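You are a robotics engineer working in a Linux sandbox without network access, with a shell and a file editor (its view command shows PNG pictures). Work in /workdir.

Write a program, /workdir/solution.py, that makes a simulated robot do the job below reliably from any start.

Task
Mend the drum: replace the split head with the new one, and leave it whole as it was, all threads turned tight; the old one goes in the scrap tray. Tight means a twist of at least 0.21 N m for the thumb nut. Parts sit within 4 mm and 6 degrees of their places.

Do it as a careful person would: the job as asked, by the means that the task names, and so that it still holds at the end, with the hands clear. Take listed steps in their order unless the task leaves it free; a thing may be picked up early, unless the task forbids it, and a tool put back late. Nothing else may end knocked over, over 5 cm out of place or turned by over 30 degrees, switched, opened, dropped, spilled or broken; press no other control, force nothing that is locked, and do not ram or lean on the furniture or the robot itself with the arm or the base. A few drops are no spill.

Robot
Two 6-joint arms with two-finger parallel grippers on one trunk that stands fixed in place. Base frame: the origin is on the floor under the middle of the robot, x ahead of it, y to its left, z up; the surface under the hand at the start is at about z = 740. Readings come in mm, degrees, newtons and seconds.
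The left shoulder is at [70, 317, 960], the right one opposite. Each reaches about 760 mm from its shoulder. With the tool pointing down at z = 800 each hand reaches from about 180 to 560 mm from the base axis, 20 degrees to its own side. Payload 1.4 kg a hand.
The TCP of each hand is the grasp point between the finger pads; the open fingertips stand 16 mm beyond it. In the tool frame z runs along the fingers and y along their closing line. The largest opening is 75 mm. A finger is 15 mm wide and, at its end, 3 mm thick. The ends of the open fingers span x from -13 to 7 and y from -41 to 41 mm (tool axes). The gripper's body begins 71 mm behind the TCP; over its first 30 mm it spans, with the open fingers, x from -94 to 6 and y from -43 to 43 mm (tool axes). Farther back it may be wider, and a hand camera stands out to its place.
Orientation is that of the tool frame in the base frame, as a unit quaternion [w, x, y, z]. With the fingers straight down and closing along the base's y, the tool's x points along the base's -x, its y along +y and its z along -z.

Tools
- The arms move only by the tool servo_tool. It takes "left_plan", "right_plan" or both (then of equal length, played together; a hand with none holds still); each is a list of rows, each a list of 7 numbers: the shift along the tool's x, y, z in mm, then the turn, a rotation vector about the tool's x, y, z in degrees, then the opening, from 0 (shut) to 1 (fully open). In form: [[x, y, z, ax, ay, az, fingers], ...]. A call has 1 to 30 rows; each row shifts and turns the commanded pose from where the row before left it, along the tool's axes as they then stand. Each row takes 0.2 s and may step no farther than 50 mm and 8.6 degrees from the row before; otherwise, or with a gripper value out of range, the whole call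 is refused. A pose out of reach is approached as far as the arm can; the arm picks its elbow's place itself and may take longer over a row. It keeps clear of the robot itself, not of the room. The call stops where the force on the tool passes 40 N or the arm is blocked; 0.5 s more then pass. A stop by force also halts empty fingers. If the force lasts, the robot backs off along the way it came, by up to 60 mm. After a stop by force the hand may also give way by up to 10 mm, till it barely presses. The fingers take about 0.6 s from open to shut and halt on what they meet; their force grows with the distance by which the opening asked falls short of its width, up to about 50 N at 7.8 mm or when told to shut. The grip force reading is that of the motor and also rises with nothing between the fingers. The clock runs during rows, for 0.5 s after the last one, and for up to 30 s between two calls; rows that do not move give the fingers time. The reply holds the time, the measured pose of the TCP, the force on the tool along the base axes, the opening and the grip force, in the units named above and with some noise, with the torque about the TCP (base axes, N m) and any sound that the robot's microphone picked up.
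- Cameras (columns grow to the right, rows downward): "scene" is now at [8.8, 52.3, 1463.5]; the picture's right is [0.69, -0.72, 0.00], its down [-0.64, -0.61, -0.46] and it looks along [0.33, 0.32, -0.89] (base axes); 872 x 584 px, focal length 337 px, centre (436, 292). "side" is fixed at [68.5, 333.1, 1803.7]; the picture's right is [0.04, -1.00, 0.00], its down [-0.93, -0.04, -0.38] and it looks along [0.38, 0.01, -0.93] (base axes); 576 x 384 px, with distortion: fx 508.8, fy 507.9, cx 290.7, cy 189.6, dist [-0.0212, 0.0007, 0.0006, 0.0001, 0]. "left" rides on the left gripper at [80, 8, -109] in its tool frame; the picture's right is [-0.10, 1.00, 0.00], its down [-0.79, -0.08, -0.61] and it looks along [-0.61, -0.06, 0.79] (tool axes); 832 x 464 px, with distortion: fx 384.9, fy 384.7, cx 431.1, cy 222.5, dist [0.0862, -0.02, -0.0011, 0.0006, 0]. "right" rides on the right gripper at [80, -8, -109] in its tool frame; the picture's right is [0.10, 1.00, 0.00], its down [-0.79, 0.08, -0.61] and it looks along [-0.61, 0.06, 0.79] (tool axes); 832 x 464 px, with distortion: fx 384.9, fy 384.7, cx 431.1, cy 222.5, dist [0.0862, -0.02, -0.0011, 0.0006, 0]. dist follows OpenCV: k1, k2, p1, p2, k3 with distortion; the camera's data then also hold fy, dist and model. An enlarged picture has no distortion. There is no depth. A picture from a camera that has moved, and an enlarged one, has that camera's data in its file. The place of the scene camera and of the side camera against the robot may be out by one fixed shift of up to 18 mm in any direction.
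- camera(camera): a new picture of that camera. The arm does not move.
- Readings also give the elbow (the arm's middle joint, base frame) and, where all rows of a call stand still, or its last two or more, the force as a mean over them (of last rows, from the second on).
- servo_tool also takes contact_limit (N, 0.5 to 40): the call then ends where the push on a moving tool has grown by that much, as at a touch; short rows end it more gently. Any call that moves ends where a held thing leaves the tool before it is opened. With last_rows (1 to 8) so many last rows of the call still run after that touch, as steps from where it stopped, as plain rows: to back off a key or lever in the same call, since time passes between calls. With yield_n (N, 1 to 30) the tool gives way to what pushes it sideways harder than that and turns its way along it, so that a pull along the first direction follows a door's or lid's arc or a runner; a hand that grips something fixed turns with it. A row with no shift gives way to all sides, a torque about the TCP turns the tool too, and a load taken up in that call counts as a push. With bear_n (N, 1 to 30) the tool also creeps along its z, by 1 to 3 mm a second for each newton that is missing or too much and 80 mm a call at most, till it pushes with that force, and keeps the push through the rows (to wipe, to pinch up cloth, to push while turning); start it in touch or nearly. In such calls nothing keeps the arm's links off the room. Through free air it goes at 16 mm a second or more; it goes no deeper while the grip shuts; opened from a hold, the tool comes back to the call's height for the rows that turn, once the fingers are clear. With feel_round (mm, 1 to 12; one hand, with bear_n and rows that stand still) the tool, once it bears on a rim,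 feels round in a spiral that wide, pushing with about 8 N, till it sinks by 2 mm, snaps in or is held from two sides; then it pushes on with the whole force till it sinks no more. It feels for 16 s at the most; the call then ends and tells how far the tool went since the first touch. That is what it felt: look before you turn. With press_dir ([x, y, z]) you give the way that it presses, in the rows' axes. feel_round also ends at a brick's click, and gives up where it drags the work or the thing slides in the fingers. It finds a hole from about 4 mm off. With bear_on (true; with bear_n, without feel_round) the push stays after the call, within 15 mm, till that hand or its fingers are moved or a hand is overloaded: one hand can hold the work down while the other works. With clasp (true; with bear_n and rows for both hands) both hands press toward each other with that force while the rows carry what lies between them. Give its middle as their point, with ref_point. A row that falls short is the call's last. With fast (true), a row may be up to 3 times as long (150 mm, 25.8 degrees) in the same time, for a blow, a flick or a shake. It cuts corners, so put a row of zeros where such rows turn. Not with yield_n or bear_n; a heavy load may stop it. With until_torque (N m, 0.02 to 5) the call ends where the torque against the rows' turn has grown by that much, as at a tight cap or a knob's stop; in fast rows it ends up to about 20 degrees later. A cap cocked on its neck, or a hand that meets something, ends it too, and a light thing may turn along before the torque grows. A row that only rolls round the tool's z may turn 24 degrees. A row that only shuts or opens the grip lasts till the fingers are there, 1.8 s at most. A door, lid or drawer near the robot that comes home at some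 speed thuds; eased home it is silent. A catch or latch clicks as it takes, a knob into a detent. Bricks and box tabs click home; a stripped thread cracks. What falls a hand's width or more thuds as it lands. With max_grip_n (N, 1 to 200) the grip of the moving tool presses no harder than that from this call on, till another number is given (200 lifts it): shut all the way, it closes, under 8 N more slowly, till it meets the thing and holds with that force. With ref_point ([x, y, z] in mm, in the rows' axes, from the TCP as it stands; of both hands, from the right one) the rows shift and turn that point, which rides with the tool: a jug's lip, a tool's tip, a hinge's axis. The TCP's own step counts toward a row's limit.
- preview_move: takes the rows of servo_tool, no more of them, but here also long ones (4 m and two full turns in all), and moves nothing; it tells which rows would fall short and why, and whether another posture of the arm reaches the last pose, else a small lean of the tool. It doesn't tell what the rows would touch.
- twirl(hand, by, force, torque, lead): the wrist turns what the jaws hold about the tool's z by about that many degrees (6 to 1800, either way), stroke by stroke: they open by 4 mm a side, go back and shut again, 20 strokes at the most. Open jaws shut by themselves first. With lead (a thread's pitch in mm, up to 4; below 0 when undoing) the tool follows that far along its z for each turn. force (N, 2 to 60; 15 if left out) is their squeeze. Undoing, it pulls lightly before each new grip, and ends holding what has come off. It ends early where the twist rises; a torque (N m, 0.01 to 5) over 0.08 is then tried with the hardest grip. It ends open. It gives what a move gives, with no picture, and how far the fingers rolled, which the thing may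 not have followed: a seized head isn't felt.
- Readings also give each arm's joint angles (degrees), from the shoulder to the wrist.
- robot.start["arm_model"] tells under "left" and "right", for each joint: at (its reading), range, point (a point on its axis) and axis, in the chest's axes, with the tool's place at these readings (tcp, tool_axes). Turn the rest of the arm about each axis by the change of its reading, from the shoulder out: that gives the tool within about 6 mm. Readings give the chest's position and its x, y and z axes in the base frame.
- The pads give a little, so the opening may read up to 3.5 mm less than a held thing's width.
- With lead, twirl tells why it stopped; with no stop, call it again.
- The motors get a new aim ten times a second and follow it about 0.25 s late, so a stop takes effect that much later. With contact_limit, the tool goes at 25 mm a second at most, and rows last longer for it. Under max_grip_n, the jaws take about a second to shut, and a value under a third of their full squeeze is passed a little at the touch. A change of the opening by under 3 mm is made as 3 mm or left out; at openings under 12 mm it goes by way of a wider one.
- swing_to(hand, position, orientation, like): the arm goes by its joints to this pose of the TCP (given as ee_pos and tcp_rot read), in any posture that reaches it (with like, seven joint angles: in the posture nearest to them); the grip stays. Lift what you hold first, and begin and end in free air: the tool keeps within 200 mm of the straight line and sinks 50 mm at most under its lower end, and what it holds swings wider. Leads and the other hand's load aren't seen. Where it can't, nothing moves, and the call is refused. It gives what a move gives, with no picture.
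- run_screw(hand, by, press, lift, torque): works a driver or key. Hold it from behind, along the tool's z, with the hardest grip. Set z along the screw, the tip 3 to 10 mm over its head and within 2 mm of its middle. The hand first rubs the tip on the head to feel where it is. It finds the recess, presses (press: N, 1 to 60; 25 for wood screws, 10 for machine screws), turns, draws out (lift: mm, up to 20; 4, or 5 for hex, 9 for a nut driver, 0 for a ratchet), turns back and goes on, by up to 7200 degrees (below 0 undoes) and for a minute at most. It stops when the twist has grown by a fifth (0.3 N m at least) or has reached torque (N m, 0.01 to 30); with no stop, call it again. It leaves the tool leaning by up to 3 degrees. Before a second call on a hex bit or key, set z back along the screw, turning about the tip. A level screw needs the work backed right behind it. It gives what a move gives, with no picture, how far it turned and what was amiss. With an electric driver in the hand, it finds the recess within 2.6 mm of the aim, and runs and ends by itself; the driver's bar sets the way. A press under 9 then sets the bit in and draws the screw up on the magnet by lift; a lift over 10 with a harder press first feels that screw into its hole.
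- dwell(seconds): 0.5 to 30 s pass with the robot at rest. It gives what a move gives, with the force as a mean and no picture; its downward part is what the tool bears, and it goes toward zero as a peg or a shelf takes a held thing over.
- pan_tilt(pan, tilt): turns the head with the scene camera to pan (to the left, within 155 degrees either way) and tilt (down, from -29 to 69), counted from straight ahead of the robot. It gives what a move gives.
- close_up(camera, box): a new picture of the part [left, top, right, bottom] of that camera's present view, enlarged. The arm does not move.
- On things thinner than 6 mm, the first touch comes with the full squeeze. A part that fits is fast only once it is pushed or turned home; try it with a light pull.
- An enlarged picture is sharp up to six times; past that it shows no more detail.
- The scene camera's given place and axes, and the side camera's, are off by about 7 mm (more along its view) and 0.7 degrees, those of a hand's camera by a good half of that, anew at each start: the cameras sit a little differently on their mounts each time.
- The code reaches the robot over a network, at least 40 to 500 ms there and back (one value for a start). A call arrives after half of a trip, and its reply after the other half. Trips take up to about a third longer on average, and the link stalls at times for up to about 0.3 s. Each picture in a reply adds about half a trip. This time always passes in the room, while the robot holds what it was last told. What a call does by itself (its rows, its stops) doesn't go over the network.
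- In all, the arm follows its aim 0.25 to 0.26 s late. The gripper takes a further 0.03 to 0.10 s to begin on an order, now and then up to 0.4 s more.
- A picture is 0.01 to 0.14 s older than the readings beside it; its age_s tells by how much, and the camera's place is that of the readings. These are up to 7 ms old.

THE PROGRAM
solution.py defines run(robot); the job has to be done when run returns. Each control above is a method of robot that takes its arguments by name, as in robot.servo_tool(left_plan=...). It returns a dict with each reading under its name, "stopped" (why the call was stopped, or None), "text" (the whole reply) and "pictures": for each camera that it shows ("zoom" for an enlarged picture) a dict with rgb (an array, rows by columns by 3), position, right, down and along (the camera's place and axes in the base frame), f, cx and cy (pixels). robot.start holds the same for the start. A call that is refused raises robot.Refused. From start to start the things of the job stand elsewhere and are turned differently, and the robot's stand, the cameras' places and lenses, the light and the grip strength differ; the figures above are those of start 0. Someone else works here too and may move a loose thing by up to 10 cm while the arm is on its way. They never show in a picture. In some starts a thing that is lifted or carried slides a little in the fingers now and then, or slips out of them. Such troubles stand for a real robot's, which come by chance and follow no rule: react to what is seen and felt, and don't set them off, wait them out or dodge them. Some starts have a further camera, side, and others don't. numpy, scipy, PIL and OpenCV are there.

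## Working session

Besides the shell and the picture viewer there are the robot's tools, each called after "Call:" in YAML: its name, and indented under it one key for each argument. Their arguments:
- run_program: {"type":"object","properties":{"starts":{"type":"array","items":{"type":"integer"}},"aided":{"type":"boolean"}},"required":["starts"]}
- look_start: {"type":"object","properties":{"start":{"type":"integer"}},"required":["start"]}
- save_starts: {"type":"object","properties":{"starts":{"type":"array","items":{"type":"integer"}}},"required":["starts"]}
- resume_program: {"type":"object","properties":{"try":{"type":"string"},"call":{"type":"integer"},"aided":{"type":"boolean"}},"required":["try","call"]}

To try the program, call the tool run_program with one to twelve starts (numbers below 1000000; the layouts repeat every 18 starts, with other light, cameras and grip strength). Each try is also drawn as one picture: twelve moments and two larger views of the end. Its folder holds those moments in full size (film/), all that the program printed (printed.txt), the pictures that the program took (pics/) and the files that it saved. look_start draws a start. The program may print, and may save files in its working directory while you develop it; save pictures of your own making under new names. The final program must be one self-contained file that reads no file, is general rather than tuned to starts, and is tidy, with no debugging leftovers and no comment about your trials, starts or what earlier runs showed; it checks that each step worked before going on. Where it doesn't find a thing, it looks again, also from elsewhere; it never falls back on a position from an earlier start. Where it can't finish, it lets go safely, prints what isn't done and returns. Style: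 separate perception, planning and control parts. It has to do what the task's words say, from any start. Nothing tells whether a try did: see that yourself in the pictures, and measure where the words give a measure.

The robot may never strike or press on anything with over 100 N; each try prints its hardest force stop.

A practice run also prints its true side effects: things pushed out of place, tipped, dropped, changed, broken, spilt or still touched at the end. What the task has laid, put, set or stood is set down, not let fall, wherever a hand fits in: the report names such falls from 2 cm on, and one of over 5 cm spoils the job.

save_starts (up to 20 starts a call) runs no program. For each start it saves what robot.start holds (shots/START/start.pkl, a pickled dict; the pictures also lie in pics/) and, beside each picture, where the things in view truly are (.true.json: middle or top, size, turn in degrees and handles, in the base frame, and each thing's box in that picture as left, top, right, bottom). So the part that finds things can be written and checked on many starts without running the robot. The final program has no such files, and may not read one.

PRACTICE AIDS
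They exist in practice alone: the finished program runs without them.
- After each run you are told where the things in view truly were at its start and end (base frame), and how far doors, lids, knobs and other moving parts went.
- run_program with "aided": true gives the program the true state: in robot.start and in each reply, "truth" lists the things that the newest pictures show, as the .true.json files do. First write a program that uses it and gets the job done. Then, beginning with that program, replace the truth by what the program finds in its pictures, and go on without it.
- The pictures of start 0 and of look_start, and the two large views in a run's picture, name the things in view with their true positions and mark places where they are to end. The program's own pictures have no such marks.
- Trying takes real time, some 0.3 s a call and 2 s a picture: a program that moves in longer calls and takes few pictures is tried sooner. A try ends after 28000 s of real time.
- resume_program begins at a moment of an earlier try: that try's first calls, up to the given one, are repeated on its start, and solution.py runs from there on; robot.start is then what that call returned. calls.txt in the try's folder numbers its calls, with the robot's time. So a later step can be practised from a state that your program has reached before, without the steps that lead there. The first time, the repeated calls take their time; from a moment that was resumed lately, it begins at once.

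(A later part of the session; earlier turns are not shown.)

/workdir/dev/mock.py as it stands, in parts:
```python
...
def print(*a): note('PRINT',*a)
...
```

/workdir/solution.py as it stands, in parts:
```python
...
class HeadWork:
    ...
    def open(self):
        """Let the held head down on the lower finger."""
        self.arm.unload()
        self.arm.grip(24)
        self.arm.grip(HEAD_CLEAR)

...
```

Call:
run_program:
  starts: [300,301,302,303,304,305,306,307,308,309,310,311]

```text
start 300: the program ran to its end; ended at 2323 s after 1331 calls; force stops 0; side effects: none; picture: runs/049_start300/film.png
truly, at the start (base frame, mm): new head middle [703.0, 87.0, 779.0], turned -151.0 degrees; drum hoop middle [417.0, 7.0, 821.0], turned -135.0 degrees; thumb nut middle [417.0, -92.0, 831.0], turned -135.0 degrees; thumb nut middle [516.0, 7.0, 831.0], turned -135.0 degrees; thumb nut middle [417.0, 106.0, 831.0], turned -135.0 degrees; thumb nut middle [318.0, 7.0, 831.0], turned -135.0 degrees; split head middle [417.0, 7.0, 809.0], turned -135.0 degrees; scrap tray top [247.0, -248.0, 744.0], turned -139.0 degrees; small drum shell middle [417.0, 7.0, 783.0], turned -135.0 degrees; scrap tray middle [247.0, -248.0, 755.0], turned -139.0 degrees; leaflet middle [592.0, -331.0, 873.0], turned -134.0 degrees
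truly, at the end (base frame, mm): new head middle [422.0, 11.0, 809.0], turned 161.0 degrees; drum hoop middle [421.0, 11.0, 821.0], turned -141.0 degrees; thumb nut middle [411.0, -87.0, 830.0], turned 167.0 degrees; thumb nut middle [520.0, 0.0, 830.0], turned 125.0 degrees; thumb nut middle [433.0, 109.0, 830.0], turned -9.0 degrees; thumb nut middle [324.0, 22.0, 830.0], turned 115.0 degrees; split head middle [240.0, -279.0, 752.0], turned -170.0 degrees; scrap tray top [247.0, -248.0, 744.0], turned -139.0 degrees; scrap tray middle [247.0, -248.0, 755.0], turned -139.0 degrees
Trying again: the fourth nut is not seen where it was
The drum is mended.

start 301: the program ran to its end; ended at 2302 s after 1248 calls; force stops 0; side effects: none; picture: runs/049_start301/film.png
truly, at the start (base frame, mm): new head middle [722.0, 194.0, 779.0], turned -140.0 degrees; drum hoop middle [417.0, 7.0, 821.0], turned -135.0 degrees; thumb nut middle [417.0, -92.0, 831.0], turned -135.0 degrees; thumb nut middle [516.0, 7.0, 831.0], turned -135.0 degrees; thumb nut middle [417.0, 106.0, 831.0], turned -135.0 degrees; thumb nut middle [318.0, 7.0, 831.0], turned -135.0 degrees; split head middle [417.0, 7.0, 809.0], turned -135.0 degrees; scrap tray top [225.0, -284.0, 744.0], turned -132.0 degrees; small drum shell middle [417.0, 7.0, 783.0], turned -135.0 degrees; scrap tray middle [225.0, -284.0, 755.0], turned -132.0 degrees; leaflet middle [708.0, -251.0, 873.0], turned -131.0 degrees
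truly, at the end (base frame, mm): new head middle [413.0, 18.0, 809.0], turned -156.0 degrees; drum hoop middle [413.0, 18.0, 821.0], turned -135.0 degrees; thumb nut middle [414.0, -81.0, 830.0], turned 112.0 degrees; thumb nut middle [513.0, 18.0, 830.0], turned 141.0 degrees; thumb nut middle [414.0, 117.0, 830.0], turned -27.0 degrees; thumb nut middle [315.0, 18.0, 830.0], turned -133.0 degrees; split head middle [226.0, -320.0, 752.0], turned -178.0 degrees; scrap tray top [225.0, -284.0, 744.0], turned -132.0 degrees; scrap tray middle [225.0, -284.0, 755.0], turned -132.0 degrees
The drum is mended.

start 302: the program ran to its end; ended at 2611 s after 1367 calls; force stops 0; side effects: none; picture: runs/049_start302/film.png
truly, at the start (base frame, mm): new head middle [648.0, 164.0, 779.0], turned -116.0 degrees; drum hoop middle [417.0, 7.0, 821.0], turned -135.0 degrees; thumb nut middle [417.0, -92.0, 831.0], turned -135.0 degrees; thumb nut middle [516.0, 7.0, 831.0], turned -135.0 degrees; thumb nut middle [417.0, 106.0, 831.0], turned -135.0 degrees; thumb nut middle [318.0, 7.0, 831.0], turned -135.0 degrees; split head middle [417.0, 7.0, 809.0], turned -135.0 degrees; scrap tray top [327.0, -246.0, 744.0], turned -127.0 degrees; scrap tray middle [327.0, -246.0, 755.0], turned -127.0 degrees; small drum shell middle [417.0, 7.0, 783.0], turned -135.0 degrees; leaflet middle [609.0, -318.0, 873.0], turned -136.0 degrees
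truly, at the end (base frame, mm): new head middle [420.0, 23.0, 809.0], turned -137.0 degrees; drum hoop middle [421.0, 23.0, 821.0], turned -150.0 degrees; thumb nut middle [394.0, -73.0, 830.0], turned 153.0 degrees; thumb nut middle [515.0, -3.0, 830.0], turned 79.0 degrees; thumb nut middle [445.0, 118.0, 830.0], turned 114.0 degrees; thumb nut middle [324.0, 48.0, 830.0], turned 98.0 degrees; split head middle [324.0, -255.0, 752.0], turned -165.0 degrees; scrap tray top [327.0, -246.0, 744.0], turned -127.0 degrees
Trying again: stopped in row 6 (left hand): the held thing left the tool; the commanded pose is now the measured one
Trying again: there is no place for the hoop
The drum is mended.

start 303: the program ran to its end; ended at 2370 s after 1215 calls; force stops 0; side effects: none; picture: runs/049_start303/film.png
truly, at the start (base frame, mm): new head middle [669.0, 97.0, 779.0], turned -127.0 degrees; drum hoop middle [417.0, 7.0, 821.0], turned -135.0 degrees; thumb nut middle [417.0, -92.0, 831.0], turned -135.0 degrees; thumb nut middle [516.0, 7.0, 831.0], turned -135.0 degrees; thumb nut middle [417.0, 106.0, 831.0], turned -135.0 degrees; thumb nut middle [318.0, 7.0, 831.0], turned -135.0 degrees; split head middle [417.0, 7.0, 809.0], turned -135.0 degrees; scrap tray top [249.0, -262.0, 744.0], turned -125.0 degrees; small drum shell middle [417.0, 7.0, 783.0], turned -135.0 degrees; scrap tray middle [249.0, -262.0, 755.0], turned -125.0 degrees
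truly, at the end (base frame, mm): new head middle [425.0, 10.0, 809.0], turned -154.0 degrees; drum hoop middle [423.0, 10.0, 821.0], turned -141.0 degrees; thumb nut middle [415.0, -88.0, 830.0], turned 148.0 degrees; thumb nut middle [524.0, 0.0, 830.0], turned 148.0 degrees; thumb nut middle [435.0, 109.0, 830.0], turned 14.0 degrees; thumb nut middle [327.0, 20.0, 830.0], turned 17.0 degrees; split head middle [246.0, -272.0, 752.0], turned 169.0 degrees; scrap tray top [249.0, -262.0, 744.0], turned -125.0 degrees; scrap tray middle [249.0, -262.0, 755.0], turned -125.0 degrees
Trying again: the hoop has moved
The drum is mended.

start 304: the program ran to its end; ended at 2317 s after 1204 calls; force stops 0; side effects: none; picture: runs/049_start304/film.png
truly, at the start (base frame, mm): new head middle [711.0, 149.0, 779.0], turned -158.0 degrees; drum hoop middle [417.0, 7.0, 821.0], turned -135.0 degrees; thumb nut middle [417.0, -92.0, 831.0], turned -135.0 degrees; thumb nut middle [516.0, 7.0, 831.0], turned -135.0 degrees; thumb nut middle [417.0, 106.0, 831.0], turned -135.0 degrees; thumb nut middle [318.0, 7.0, 831.0], turned -135.0 degrees; split head middle [417.0, 7.0, 809.0], turned -135.0 degrees; scrap tray top [313.0, -261.0, 744.0], turned -133.0 degrees; small drum shell middle [417.0, 7.0, 783.0], turned -135.0 degrees; scrap tray middle [313.0, -261.0, 755.0], turned -133.0 degrees
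truly, at the end (base frame, mm): new head middle [415.0, 14.0, 809.0], turned 133.0 degrees; drum hoop middle [414.0, 14.0, 821.0], turned -146.0 degrees; thumb nut middle [394.0, -82.0, 830.0], turned -168.0 degrees; thumb nut middle [511.0, -6.0, 830.0], turned 132.0 degrees; thumb nut middle [435.0, 112.0, 830.0], turned 125.0 degrees; thumb nut middle [318.0, 36.0, 830.0], turned 148.0 degrees; split head middle [307.0, -232.0, 752.0], turned -122.0 degrees; scrap tray top [313.0, -261.0, 744.0], turned -133.0 degrees; scrap tray middle [313.0, -261.0, 755.0], turned -133.0 degrees
The drum is mended.

start 305: the program ran to its end; ended at 2137 s after 1161 calls; force stops 0; side effects: none; picture: runs/049_start305/film.png
truly, at the start (base frame, mm): new head middle [685.0, 50.0, 779.0], turned -103.0 degrees; drum hoop middle [382.0, -99.0, 821.0], turned -135.0 degrees; thumb nut middle [382.0, -198.0, 831.0], turned -135.0 degrees; thumb nut middle [481.0, -99.0, 831.0], turned -135.0 degrees; thumb nut middle [382.0, 0.0, 831.0], turned -135.0 degrees; thumb nut middle [283.0, -99.0, 831.0], turned -135.0 degrees; split head middle [382.0, -99.0, 809.0], turned -135.0 degrees; scrap tray top [230.0, -413.0, 744.0], turned -140.0 degrees; small drum shell middle [382.0, -99.0, 783.0], turned -135.0 degrees; scrap tray middle [230.0, -413.0, 755.0], turned -140.0 degrees; leaflet middle [689.0, -321.0, 873.0], turned -136.0 degrees
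truly, at the end (base frame, mm): new head middle [379.0, -96.0, 809.0], turned -148.0 degrees; drum hoop middle [380.0, -97.0, 821.0], turned -139.0 degrees; thumb nut middle [371.0, -194.0, 830.0], turned -175.0 degrees; thumb nut middle [477.0, -103.0, 830.0], turned 94.0 degrees; thumb nut middle [386.0, 3.0, 830.0], turned 19.0 degrees; thumb nut middle [280.0, -88.0, 830.0], turned -97.0 degrees; split head middle [231.0, -447.0, 752.0], turned -167.0 degrees; scrap tray top [231.0, -413.0, 744.0], turned -139.0 degrees; scrap tray middle [231.0, -413.0, 755.0], turned -139.0 degrees
Trying again: stopped in row 18 (right hand): the held thing left the tool; the commanded pose is now the measured one
The drum is mended.

start 306: the program ran to its end; ended at 2043 s after 1119 calls; force stops 0; side effects: none; picture: runs/049_start306/film.png
truly, at the start (base frame, mm): new head middle [545.0, 660.0, 779.0], turned -63.0 degrees; drum hoop middle [390.0, 350.0, 821.0], turned -90.0 degrees; thumb nut middle [460.0, 280.0, 831.0], turned -90.0 degrees; thumb nut middle [460.0, 420.0, 831.0], turned -90.0 degrees; thumb nut middle [320.0, 420.0, 831.0], turned -90.0 degrees; thumb nut middle [320.0, 280.0, 831.0], turned -90.0 degrees; split head middle [390.0, 350.0, 809.0], turned -90.0 degrees; scrap tray top [451.0, 56.0, 744.0], turned -92.0 degrees; small drum shell middle [390.0, 350.0, 783.0], turned -90.0 degrees; scrap tray middle [451.0, 56.0, 755.0], turned -92.0 degrees; head rest middle [545.0, 660.0, 762.0], turned -63.0 degrees
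truly, at the end (base frame, mm): new head middle [388.0, 362.0, 809.0], turned -81.0 degrees; drum hoop middle [387.0, 361.0, 821.0], turned -97.0 degrees; thumb nut middle [449.0, 284.0, 830.0], turned 93.0 degrees; thumb nut middle [466.0, 423.0, 830.0], turned 165.0 degrees; thumb nut middle [327.0, 440.0, 830.0], turned -43.0 degrees; thumb nut middle [310.0, 301.0, 830.0], turned -67.0 degrees; split head middle [467.0, 82.0, 752.0], turned -110.0 degrees; scrap tray top [451.0, 56.0, 744.0], turned -92.0 degrees; small drum shell middle [388.0, 362.0, 783.0], turned -97.0 degrees
Trying again: the fourth nut is not seen where it was
The drum is mended.

start 307: the program ran to its end; ended at 2639 s after 1234 calls; force stops 0; side effects: none; picture: runs/049_start307/film.png
truly, at the start (base frame, mm): new head middle [609.0, 120.0, 779.0], turned -131.0 degrees; drum hoop middle [417.0, 7.0, 821.0], turned -135.0 degrees; thumb nut middle [417.0, -92.0, 831.0], turned -135.0 degrees; thumb nut middle [516.0, 7.0, 831.0], turned -135.0 degrees; thumb nut middle [417.0, 106.0, 831.0], turned -135.0 degrees; thumb nut middle [318.0, 7.0, 831.0], turned -135.0 degrees; split head middle [417.0, 7.0, 809.0], turned -135.0 degrees; scrap tray top [258.0, -286.0, 744.0], turned -137.0 degrees; scrap tray middle [258.0, -286.0, 755.0], turned -137.0 degrees; small drum shell middle [417.0, 7.0, 783.0], turned -135.0 degrees
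truly, at the end (base frame, mm): new head middle [426.0, 11.0, 809.0], turned -172.0 degrees; drum hoop middle [426.0, 11.0, 821.0], turned -142.0 degrees; thumb nut middle [415.0, -87.0, 830.0], turned -111.0 degrees; thumb nut middle [526.0, -1.0, 830.0], turned 138.0 degrees; thumb nut middle [440.0, 109.0, 830.0], turned -25.0 degrees; thumb nut middle [329.0, 24.0, 830.0], turned 126.0 degrees; split head middle [249.0, -315.0, 752.0], turned -169.0 degrees; scrap tray top [258.0, -286.0, 744.0], turned -137.0 degrees; scrap tray middle [258.0, -286.0, 755.0], turned -137.0 degrees
The drum is mended.

start 308: the program ran to its end; ended at 2673 s after 1380 calls; force stops 0; side effects: none; picture: runs/049_start308/film.png
truly, at the start (base frame, mm): new head middle [409.0, 398.0, 779.0], turned -10.0 degrees; drum hoop middle [488.0, 64.0, 821.0], turned -45.0 degrees; thumb nut middle [587.0, 64.0, 831.0], turned -45.0 degrees; thumb nut middle [488.0, 163.0, 831.0], turned -45.0 degrees; thumb nut middle [389.0, 64.0, 831.0], turned -45.0 degrees; thumb nut middle [488.0, -35.0, 831.0], turned -45.0 degrees; split head middle [488.0, 64.0, 809.0], turned -45.0 degrees; scrap tray top [739.0, -88.0, 744.0], turned -42.0 degrees; small drum shell middle [488.0, 64.0, 783.0], turned -45.0 degrees; head rest middle [409.0, 398.0, 762.0], turned -10.0 degrees
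truly, at the end (base frame, mm): new head middle [499.0, 64.0, 809.0], turned -44.0 degrees; drum hoop middle [500.0, 63.0, 821.0], turned -55.0 degrees; thumb nut middle [596.0, 48.0, 830.0], turned -166.0 degrees; thumb nut middle [516.0, 163.0, 830.0], turned 41.0 degrees; thumb nut middle [401.0, 83.0, 830.0], turned 167.0 degrees; thumb nut middle [481.0, -32.0, 830.0], turned -125.0 degrees; split head middle [757.0, -92.0, 752.0], turned -114.0 degrees; scrap tray top [739.0, -88.0, 744.0], turned -42.0 degrees; head rest middle [409.0, 398.0, 762.0], turned -10.0 degrees; harmonica middle [-202.0, -739.0, 860.0], turned 125.0 degrees
The drum is mended.

start 309: the program ran to its end; ended at 2625 s after 1235 calls; force stops 0; side effects: none; picture: runs/049_start309/film.png
truly, at the start (base frame, mm): new head middle [689.0, 92.0, 779.0], turned -117.0 degrees; drum hoop middle [417.0, 7.0, 821.0], turned -135.0 degrees; thumb nut middle [417.0, -92.0, 831.0], turned -135.0 degrees; thumb nut middle [516.0, 7.0, 831.0], turned -135.0 degrees; thumb nut middle [417.0, 106.0, 831.0], turned -135.0 degrees; thumb nut middle [318.0, 7.0, 831.0], turned -135.0 degrees; split head middle [417.0, 7.0, 809.0], turned -135.0 degrees; scrap tray top [243.0, -276.0, 744.0], turned -144.0 degrees; scrap tray middle [243.0, -276.0, 755.0], turned -144.0 degrees; small drum shell middle [417.0, 7.0, 783.0], turned -135.0 degrees; head rest middle [689.0, 92.0, 762.0], turned -117.0 degrees
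truly, at the end (base frame, mm): new head middle [412.0, 26.0, 809.0], turned -150.0 degrees; drum hoop middle [411.0, 26.0, 821.0], turned -138.0 degrees; thumb nut middle [408.0, -73.0, 830.0], turned 171.0 degrees; thumb nut middle [512.0, 22.0, 830.0], turned 144.0 degrees; thumb nut middle [418.0, 125.0, 830.0], turned -29.0 degrees; thumb nut middle [314.0, 31.0, 830.0], turned 116.0 degrees; split head middle [242.0, -293.0, 752.0], turned 177.0 degrees; scrap tray top [243.0, -276.0, 744.0], turned -144.0 degrees; scrap tray middle [243.0, -276.0, 755.0], turned -144.0 degrees
The drum is mended.

start 310: the program ran to its end; ended at 2444 s after 1250 calls; force stops 0; side effects: none; picture: runs/049_start310/film.png
truly, at the start (base frame, mm): new head middle [641.0, 64.0, 779.0], turned -154.0 degrees; drum hoop middle [382.0, -28.0, 821.0], turned -135.0 degrees; thumb nut middle [382.0, -127.0, 831.0], turned -135.0 degrees; thumb nut middle [481.0, -28.0, 831.0], turned -135.0 degrees; thumb nut middle [382.0, 71.0, 831.0], turned -135.0 degrees; thumb nut middle [283.0, -28.0, 831.0], turned -135.0 degrees; split head middle [382.0, -28.0, 809.0], turned -135.0 degrees; scrap tray top [262.0, -305.0, 744.0], turned -161.0 degrees; scrap tray middle [262.0, -305.0, 755.0], turned -161.0 degrees; small drum shell middle [382.0, -28.0, 783.0], turned -135.0 degrees; leaflet middle [706.0, -272.0, 873.0], turned -135.0 degrees
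truly, at the end (base frame, mm): new head middle [390.0, -27.0, 809.0], turned 166.0 degrees; drum hoop middle [390.0, -28.0, 821.0], turned 130.0 degrees; thumb nut middle [383.0, -126.0, 830.0], turned 150.0 degrees; thumb nut middle [489.0, -35.0, 830.0], turned 82.0 degrees; thumb nut middle [397.0, 71.0, 830.0], turned 51.0 degrees; thumb nut middle [291.0, -20.0, 830.0], turned 79.0 degrees; split head middle [256.0, -335.0, 752.0], turned -138.0 degrees; scrap tray top [262.0, -305.0, 744.0], turned -161.0 degrees; scrap tray middle [262.0, -305.0, 755.0], turned -161.0 degrees
The drum is mended.

start 311: the program ran to its end; ended at 1909 s after 1111 calls; force stops 0; side effects: none; picture: runs/049_start311/film.png
truly, at the start (base frame, mm): new head middle [682.0, 12.0, 779.0], turned -157.0 degrees; drum hoop middle [346.0, -64.0, 821.0], turned -135.0 degrees; thumb nut middle [347.0, -163.0, 831.0], turned -135.0 degrees; thumb nut middle [445.0, -64.0, 831.0], turned -135.0 degrees; thumb nut middle [346.0, 35.0, 831.0], turned -135.0 degrees; thumb nut middle [247.0, -64.0, 831.0], turned -135.0 degrees; split head middle [346.0, -64.0, 809.0], turned -135.0 degrees; scrap tray top [295.0, -348.0, 744.0], turned -123.0 degrees; scrap tray middle [295.0, -348.0, 755.0], turned -123.0 degrees; small drum shell middle [346.0, -64.0, 783.0], turned -135.0 degrees; leaflet middle [672.0, -327.0, 873.0], turned -135.0 degrees
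truly, at the end (base frame, mm): new head middle [355.0, -71.0, 809.0], turned 159.0 degrees; drum hoop middle [354.0, -71.0, 821.0], turned -140.0 degrees; thumb nut middle [347.0, -169.0, 830.0], turned 130.0 degrees; thumb nut middle [453.0, -78.0, 830.0], turned 0.0 degrees; thumb nut middle [362.0, 29.0, 830.0], turned 75.0 degrees; thumb nut middle [256.0, -63.0, 830.0], turned 75.0 degrees; split head middle [292.0, -377.0, 752.0], turned -127.0 degrees; scrap tray top [295.0, -347.0, 744.0], turned -123.0 degrees; scrap tray middle [295.0, -347.0, 755.0], turned -123.0 degrees
The drum is mended.
```

```bash
cd /workdir; cmp solution.py runs/049_start311/solution.py && echo "same file as last run"; python3 dev/lint.py solution.py | grep -v "unused in"; grep -nE "^(import|from) " solution.py; grep -ciE "DBG|note\(|truth|pickle|\.save\(|imwrite" solution.py; grep -n "print(" solution.py
python3 - <<'E'
import numpy as np, glob
from PIL import Image, ImageDraw
# start: drum at start, new head, hoop, four nuts, split head, tray (true values from the run's reply)
R={300:[(417,7),(422,11),(421,11),(411,-87),(520,0),(433,109),(324,22),(240,-279),(247,-248)],
301:[(417,7),(413,18),(413,18),(414,-81),(513,18),(414,117),(315,18),(226,-320),(225,-284)],
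302:[(417,7),(420,23),(421,23),(394,-73),(515,-3),(445,118),(324,48),(324,-255),(327,-246)],
303:[(417,7),(425,10),(423,10),(415,-88),(524,0),(435,109),(327,20),(246,-272),(249,-262)],
304:[(417,7),(415,14),(414,14),(394,-82),(511,-6),(435,112),(318,36),(307,-232),(313,-261)],
305:[(382,-99),(379,-96),(380,-97),(371,-194),(477,-103),(386,3),(280,-88),(231,-447),(231,-413)],
306:[(390,350),(388,362),(387,361),(449,284),(466,423),(327,440),(310,301),(467,82),(451,56)],
307:[(417,7),(426,11),(426,11),(415,-87),(526,-1),(440,109),(329,24),(249,-315),(258,-286)],
308:[(488,64),(499,64),(500,63),(596,48),(516,163),(401,83),(481,-32),(757,-92),(739,-88)],
309:[(417,7),(412,26),(411,26),(408,-73),(512,22),(418,125),(314,31),(242,-293),(243,-276)],
310:[(382,-28),(390,-27),(390,-28),(383,-126),(489,-35),(397,71),(291,-20),(256,-335),(262,-305)],
311:[(346,-64),(355,-71),(354,-71),(347,-169),(453,-78),(362,29),(256,-63),(292,-377),(295,-347)]}
W=Image.new('RGB',(1920,900))
for k,(s,p) in enumerate(R.items()):
    p=np.array(p,float); c=p[3:7].mean(0); n=np.linalg.norm
    print(s,'head off %.1f  hoop off %.1f  drum moved %.0f  old head from tray middle %.0f'%(n(p[1]-c),n(p[2]-c),n(p[0]-c),n(p[7]-p[8])))
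    i=Image.open(sorted(glob.glob(f'runs/049_start{s}/film/*.png'))[-1]).convert('RGB').resize((480,300)); ImageDraw.Draw(i).text((4,4),str(s),fill='red'); W.paste(i,((k%4)*480,(k//4)*300))
W.save('view/ends049.png')
E
```

```text
same file as last run
undefined []
unused defs []
unused names []
unused attrs []
3422 lines; 54 over 120; 2 over 130; longest 131
8:import collections
9:import contextlib
10:import copy
11:import itertools
13:import cv2
14:import numpy as np
15:from scipy.spatial.transform import Rotation
0
3390:                print(f"Trying again: {trouble}")
3405:                print(f"While withdrawing: {mishap}")
3413:                print(f"Stopped because {reason}. Not done: {', '.join(text for text, _ in self.steps)}.")
3417:        print("The drum is mended.")
300 head off 0.0  hoop off 1.0  drum moved 6  old head from tray middle 32
301 head off 1.0  hoop off 1.0  drum moved 11  old head from tray middle 36
302 head off 0.7  hoop off 1.6  drum moved 16  old head from tray middle 9
303 head off 0.4  hoop off 2.3  drum moved 9  old head from tray middle 10
304 head off 1.1  hoop off 1.1  drum moved 8  old head from tray middle 30
305 head off 0.7  hoop off 2.1  drum moved 5  old head from tray middle 34
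306 head off 0.0  hoop off 1.4  drum moved 12  old head from tray middle 31
307 head off 1.5  hoop off 1.5  drum moved 11  old head from tray middle 30
308 head off 1.6  hoop off 2.9  drum moved 11  old head from tray middle 18
309 head off 1.0  hoop off 2.0  drum moved 20  old head from tray middle 17
310 head off 0.5  hoop off 0.5  drum moved 8  old head from tray middle 31
311 head off 0.9  hoop off 0.9  drum moved 11  old head from tray middle 30
```

View /workdir/view/ends049.png

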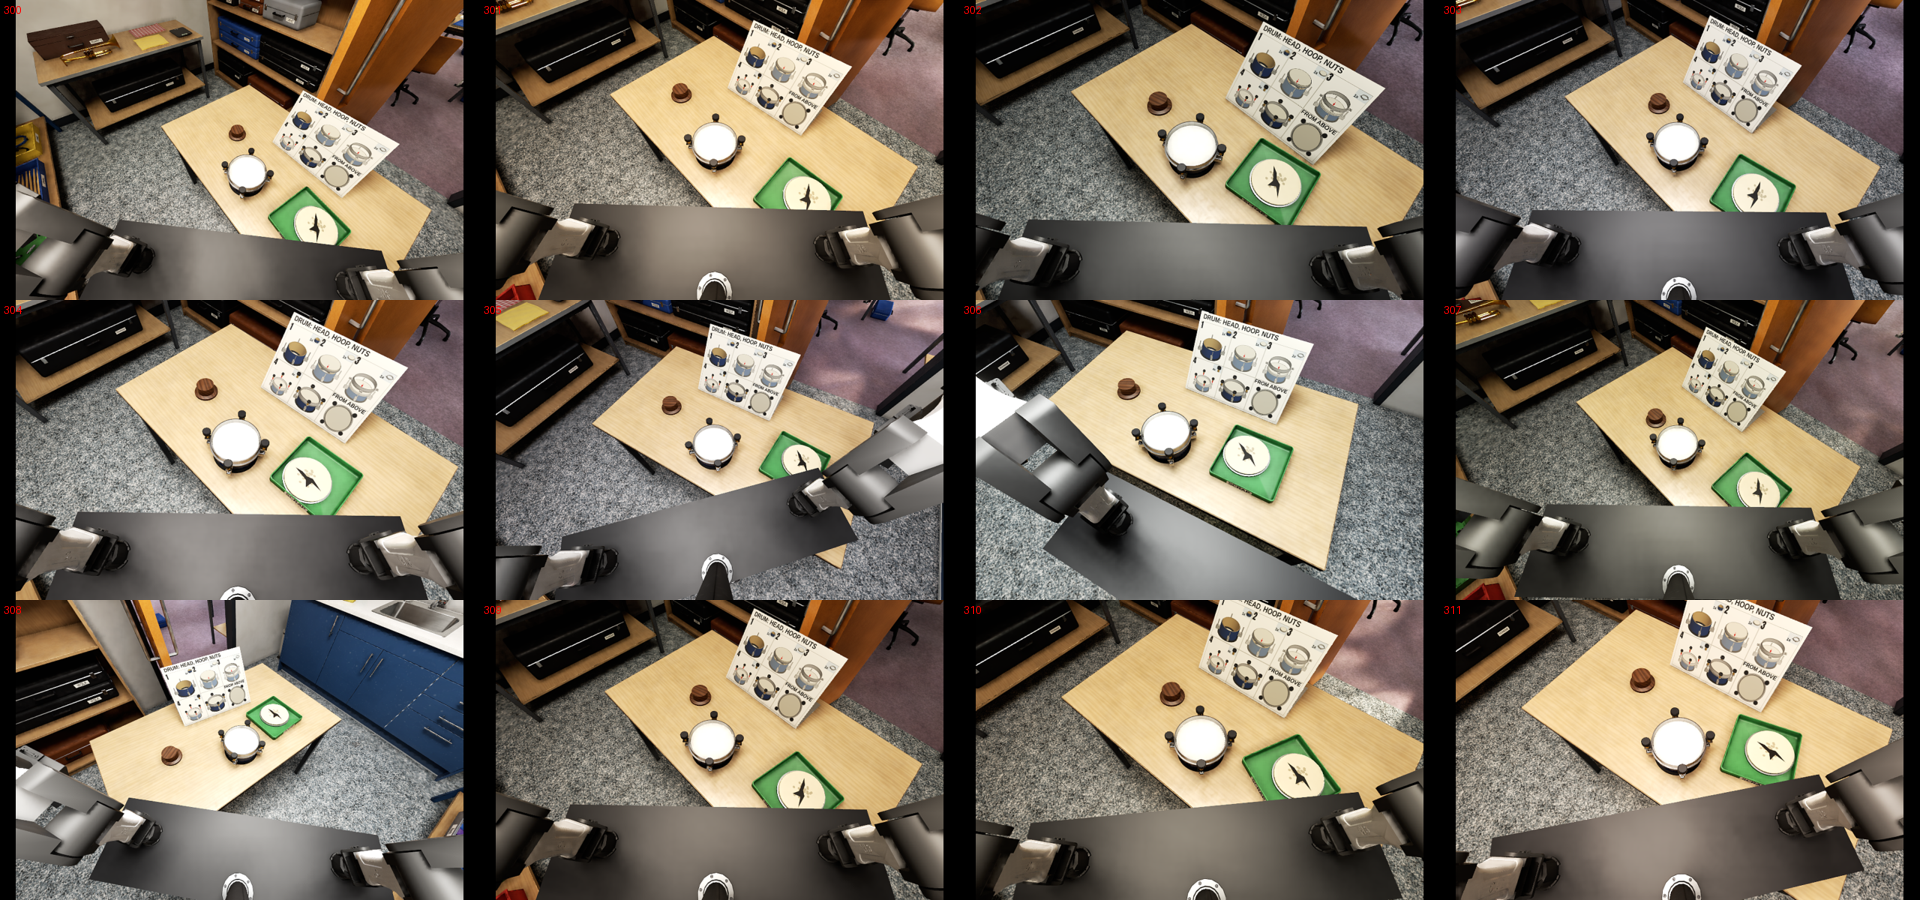

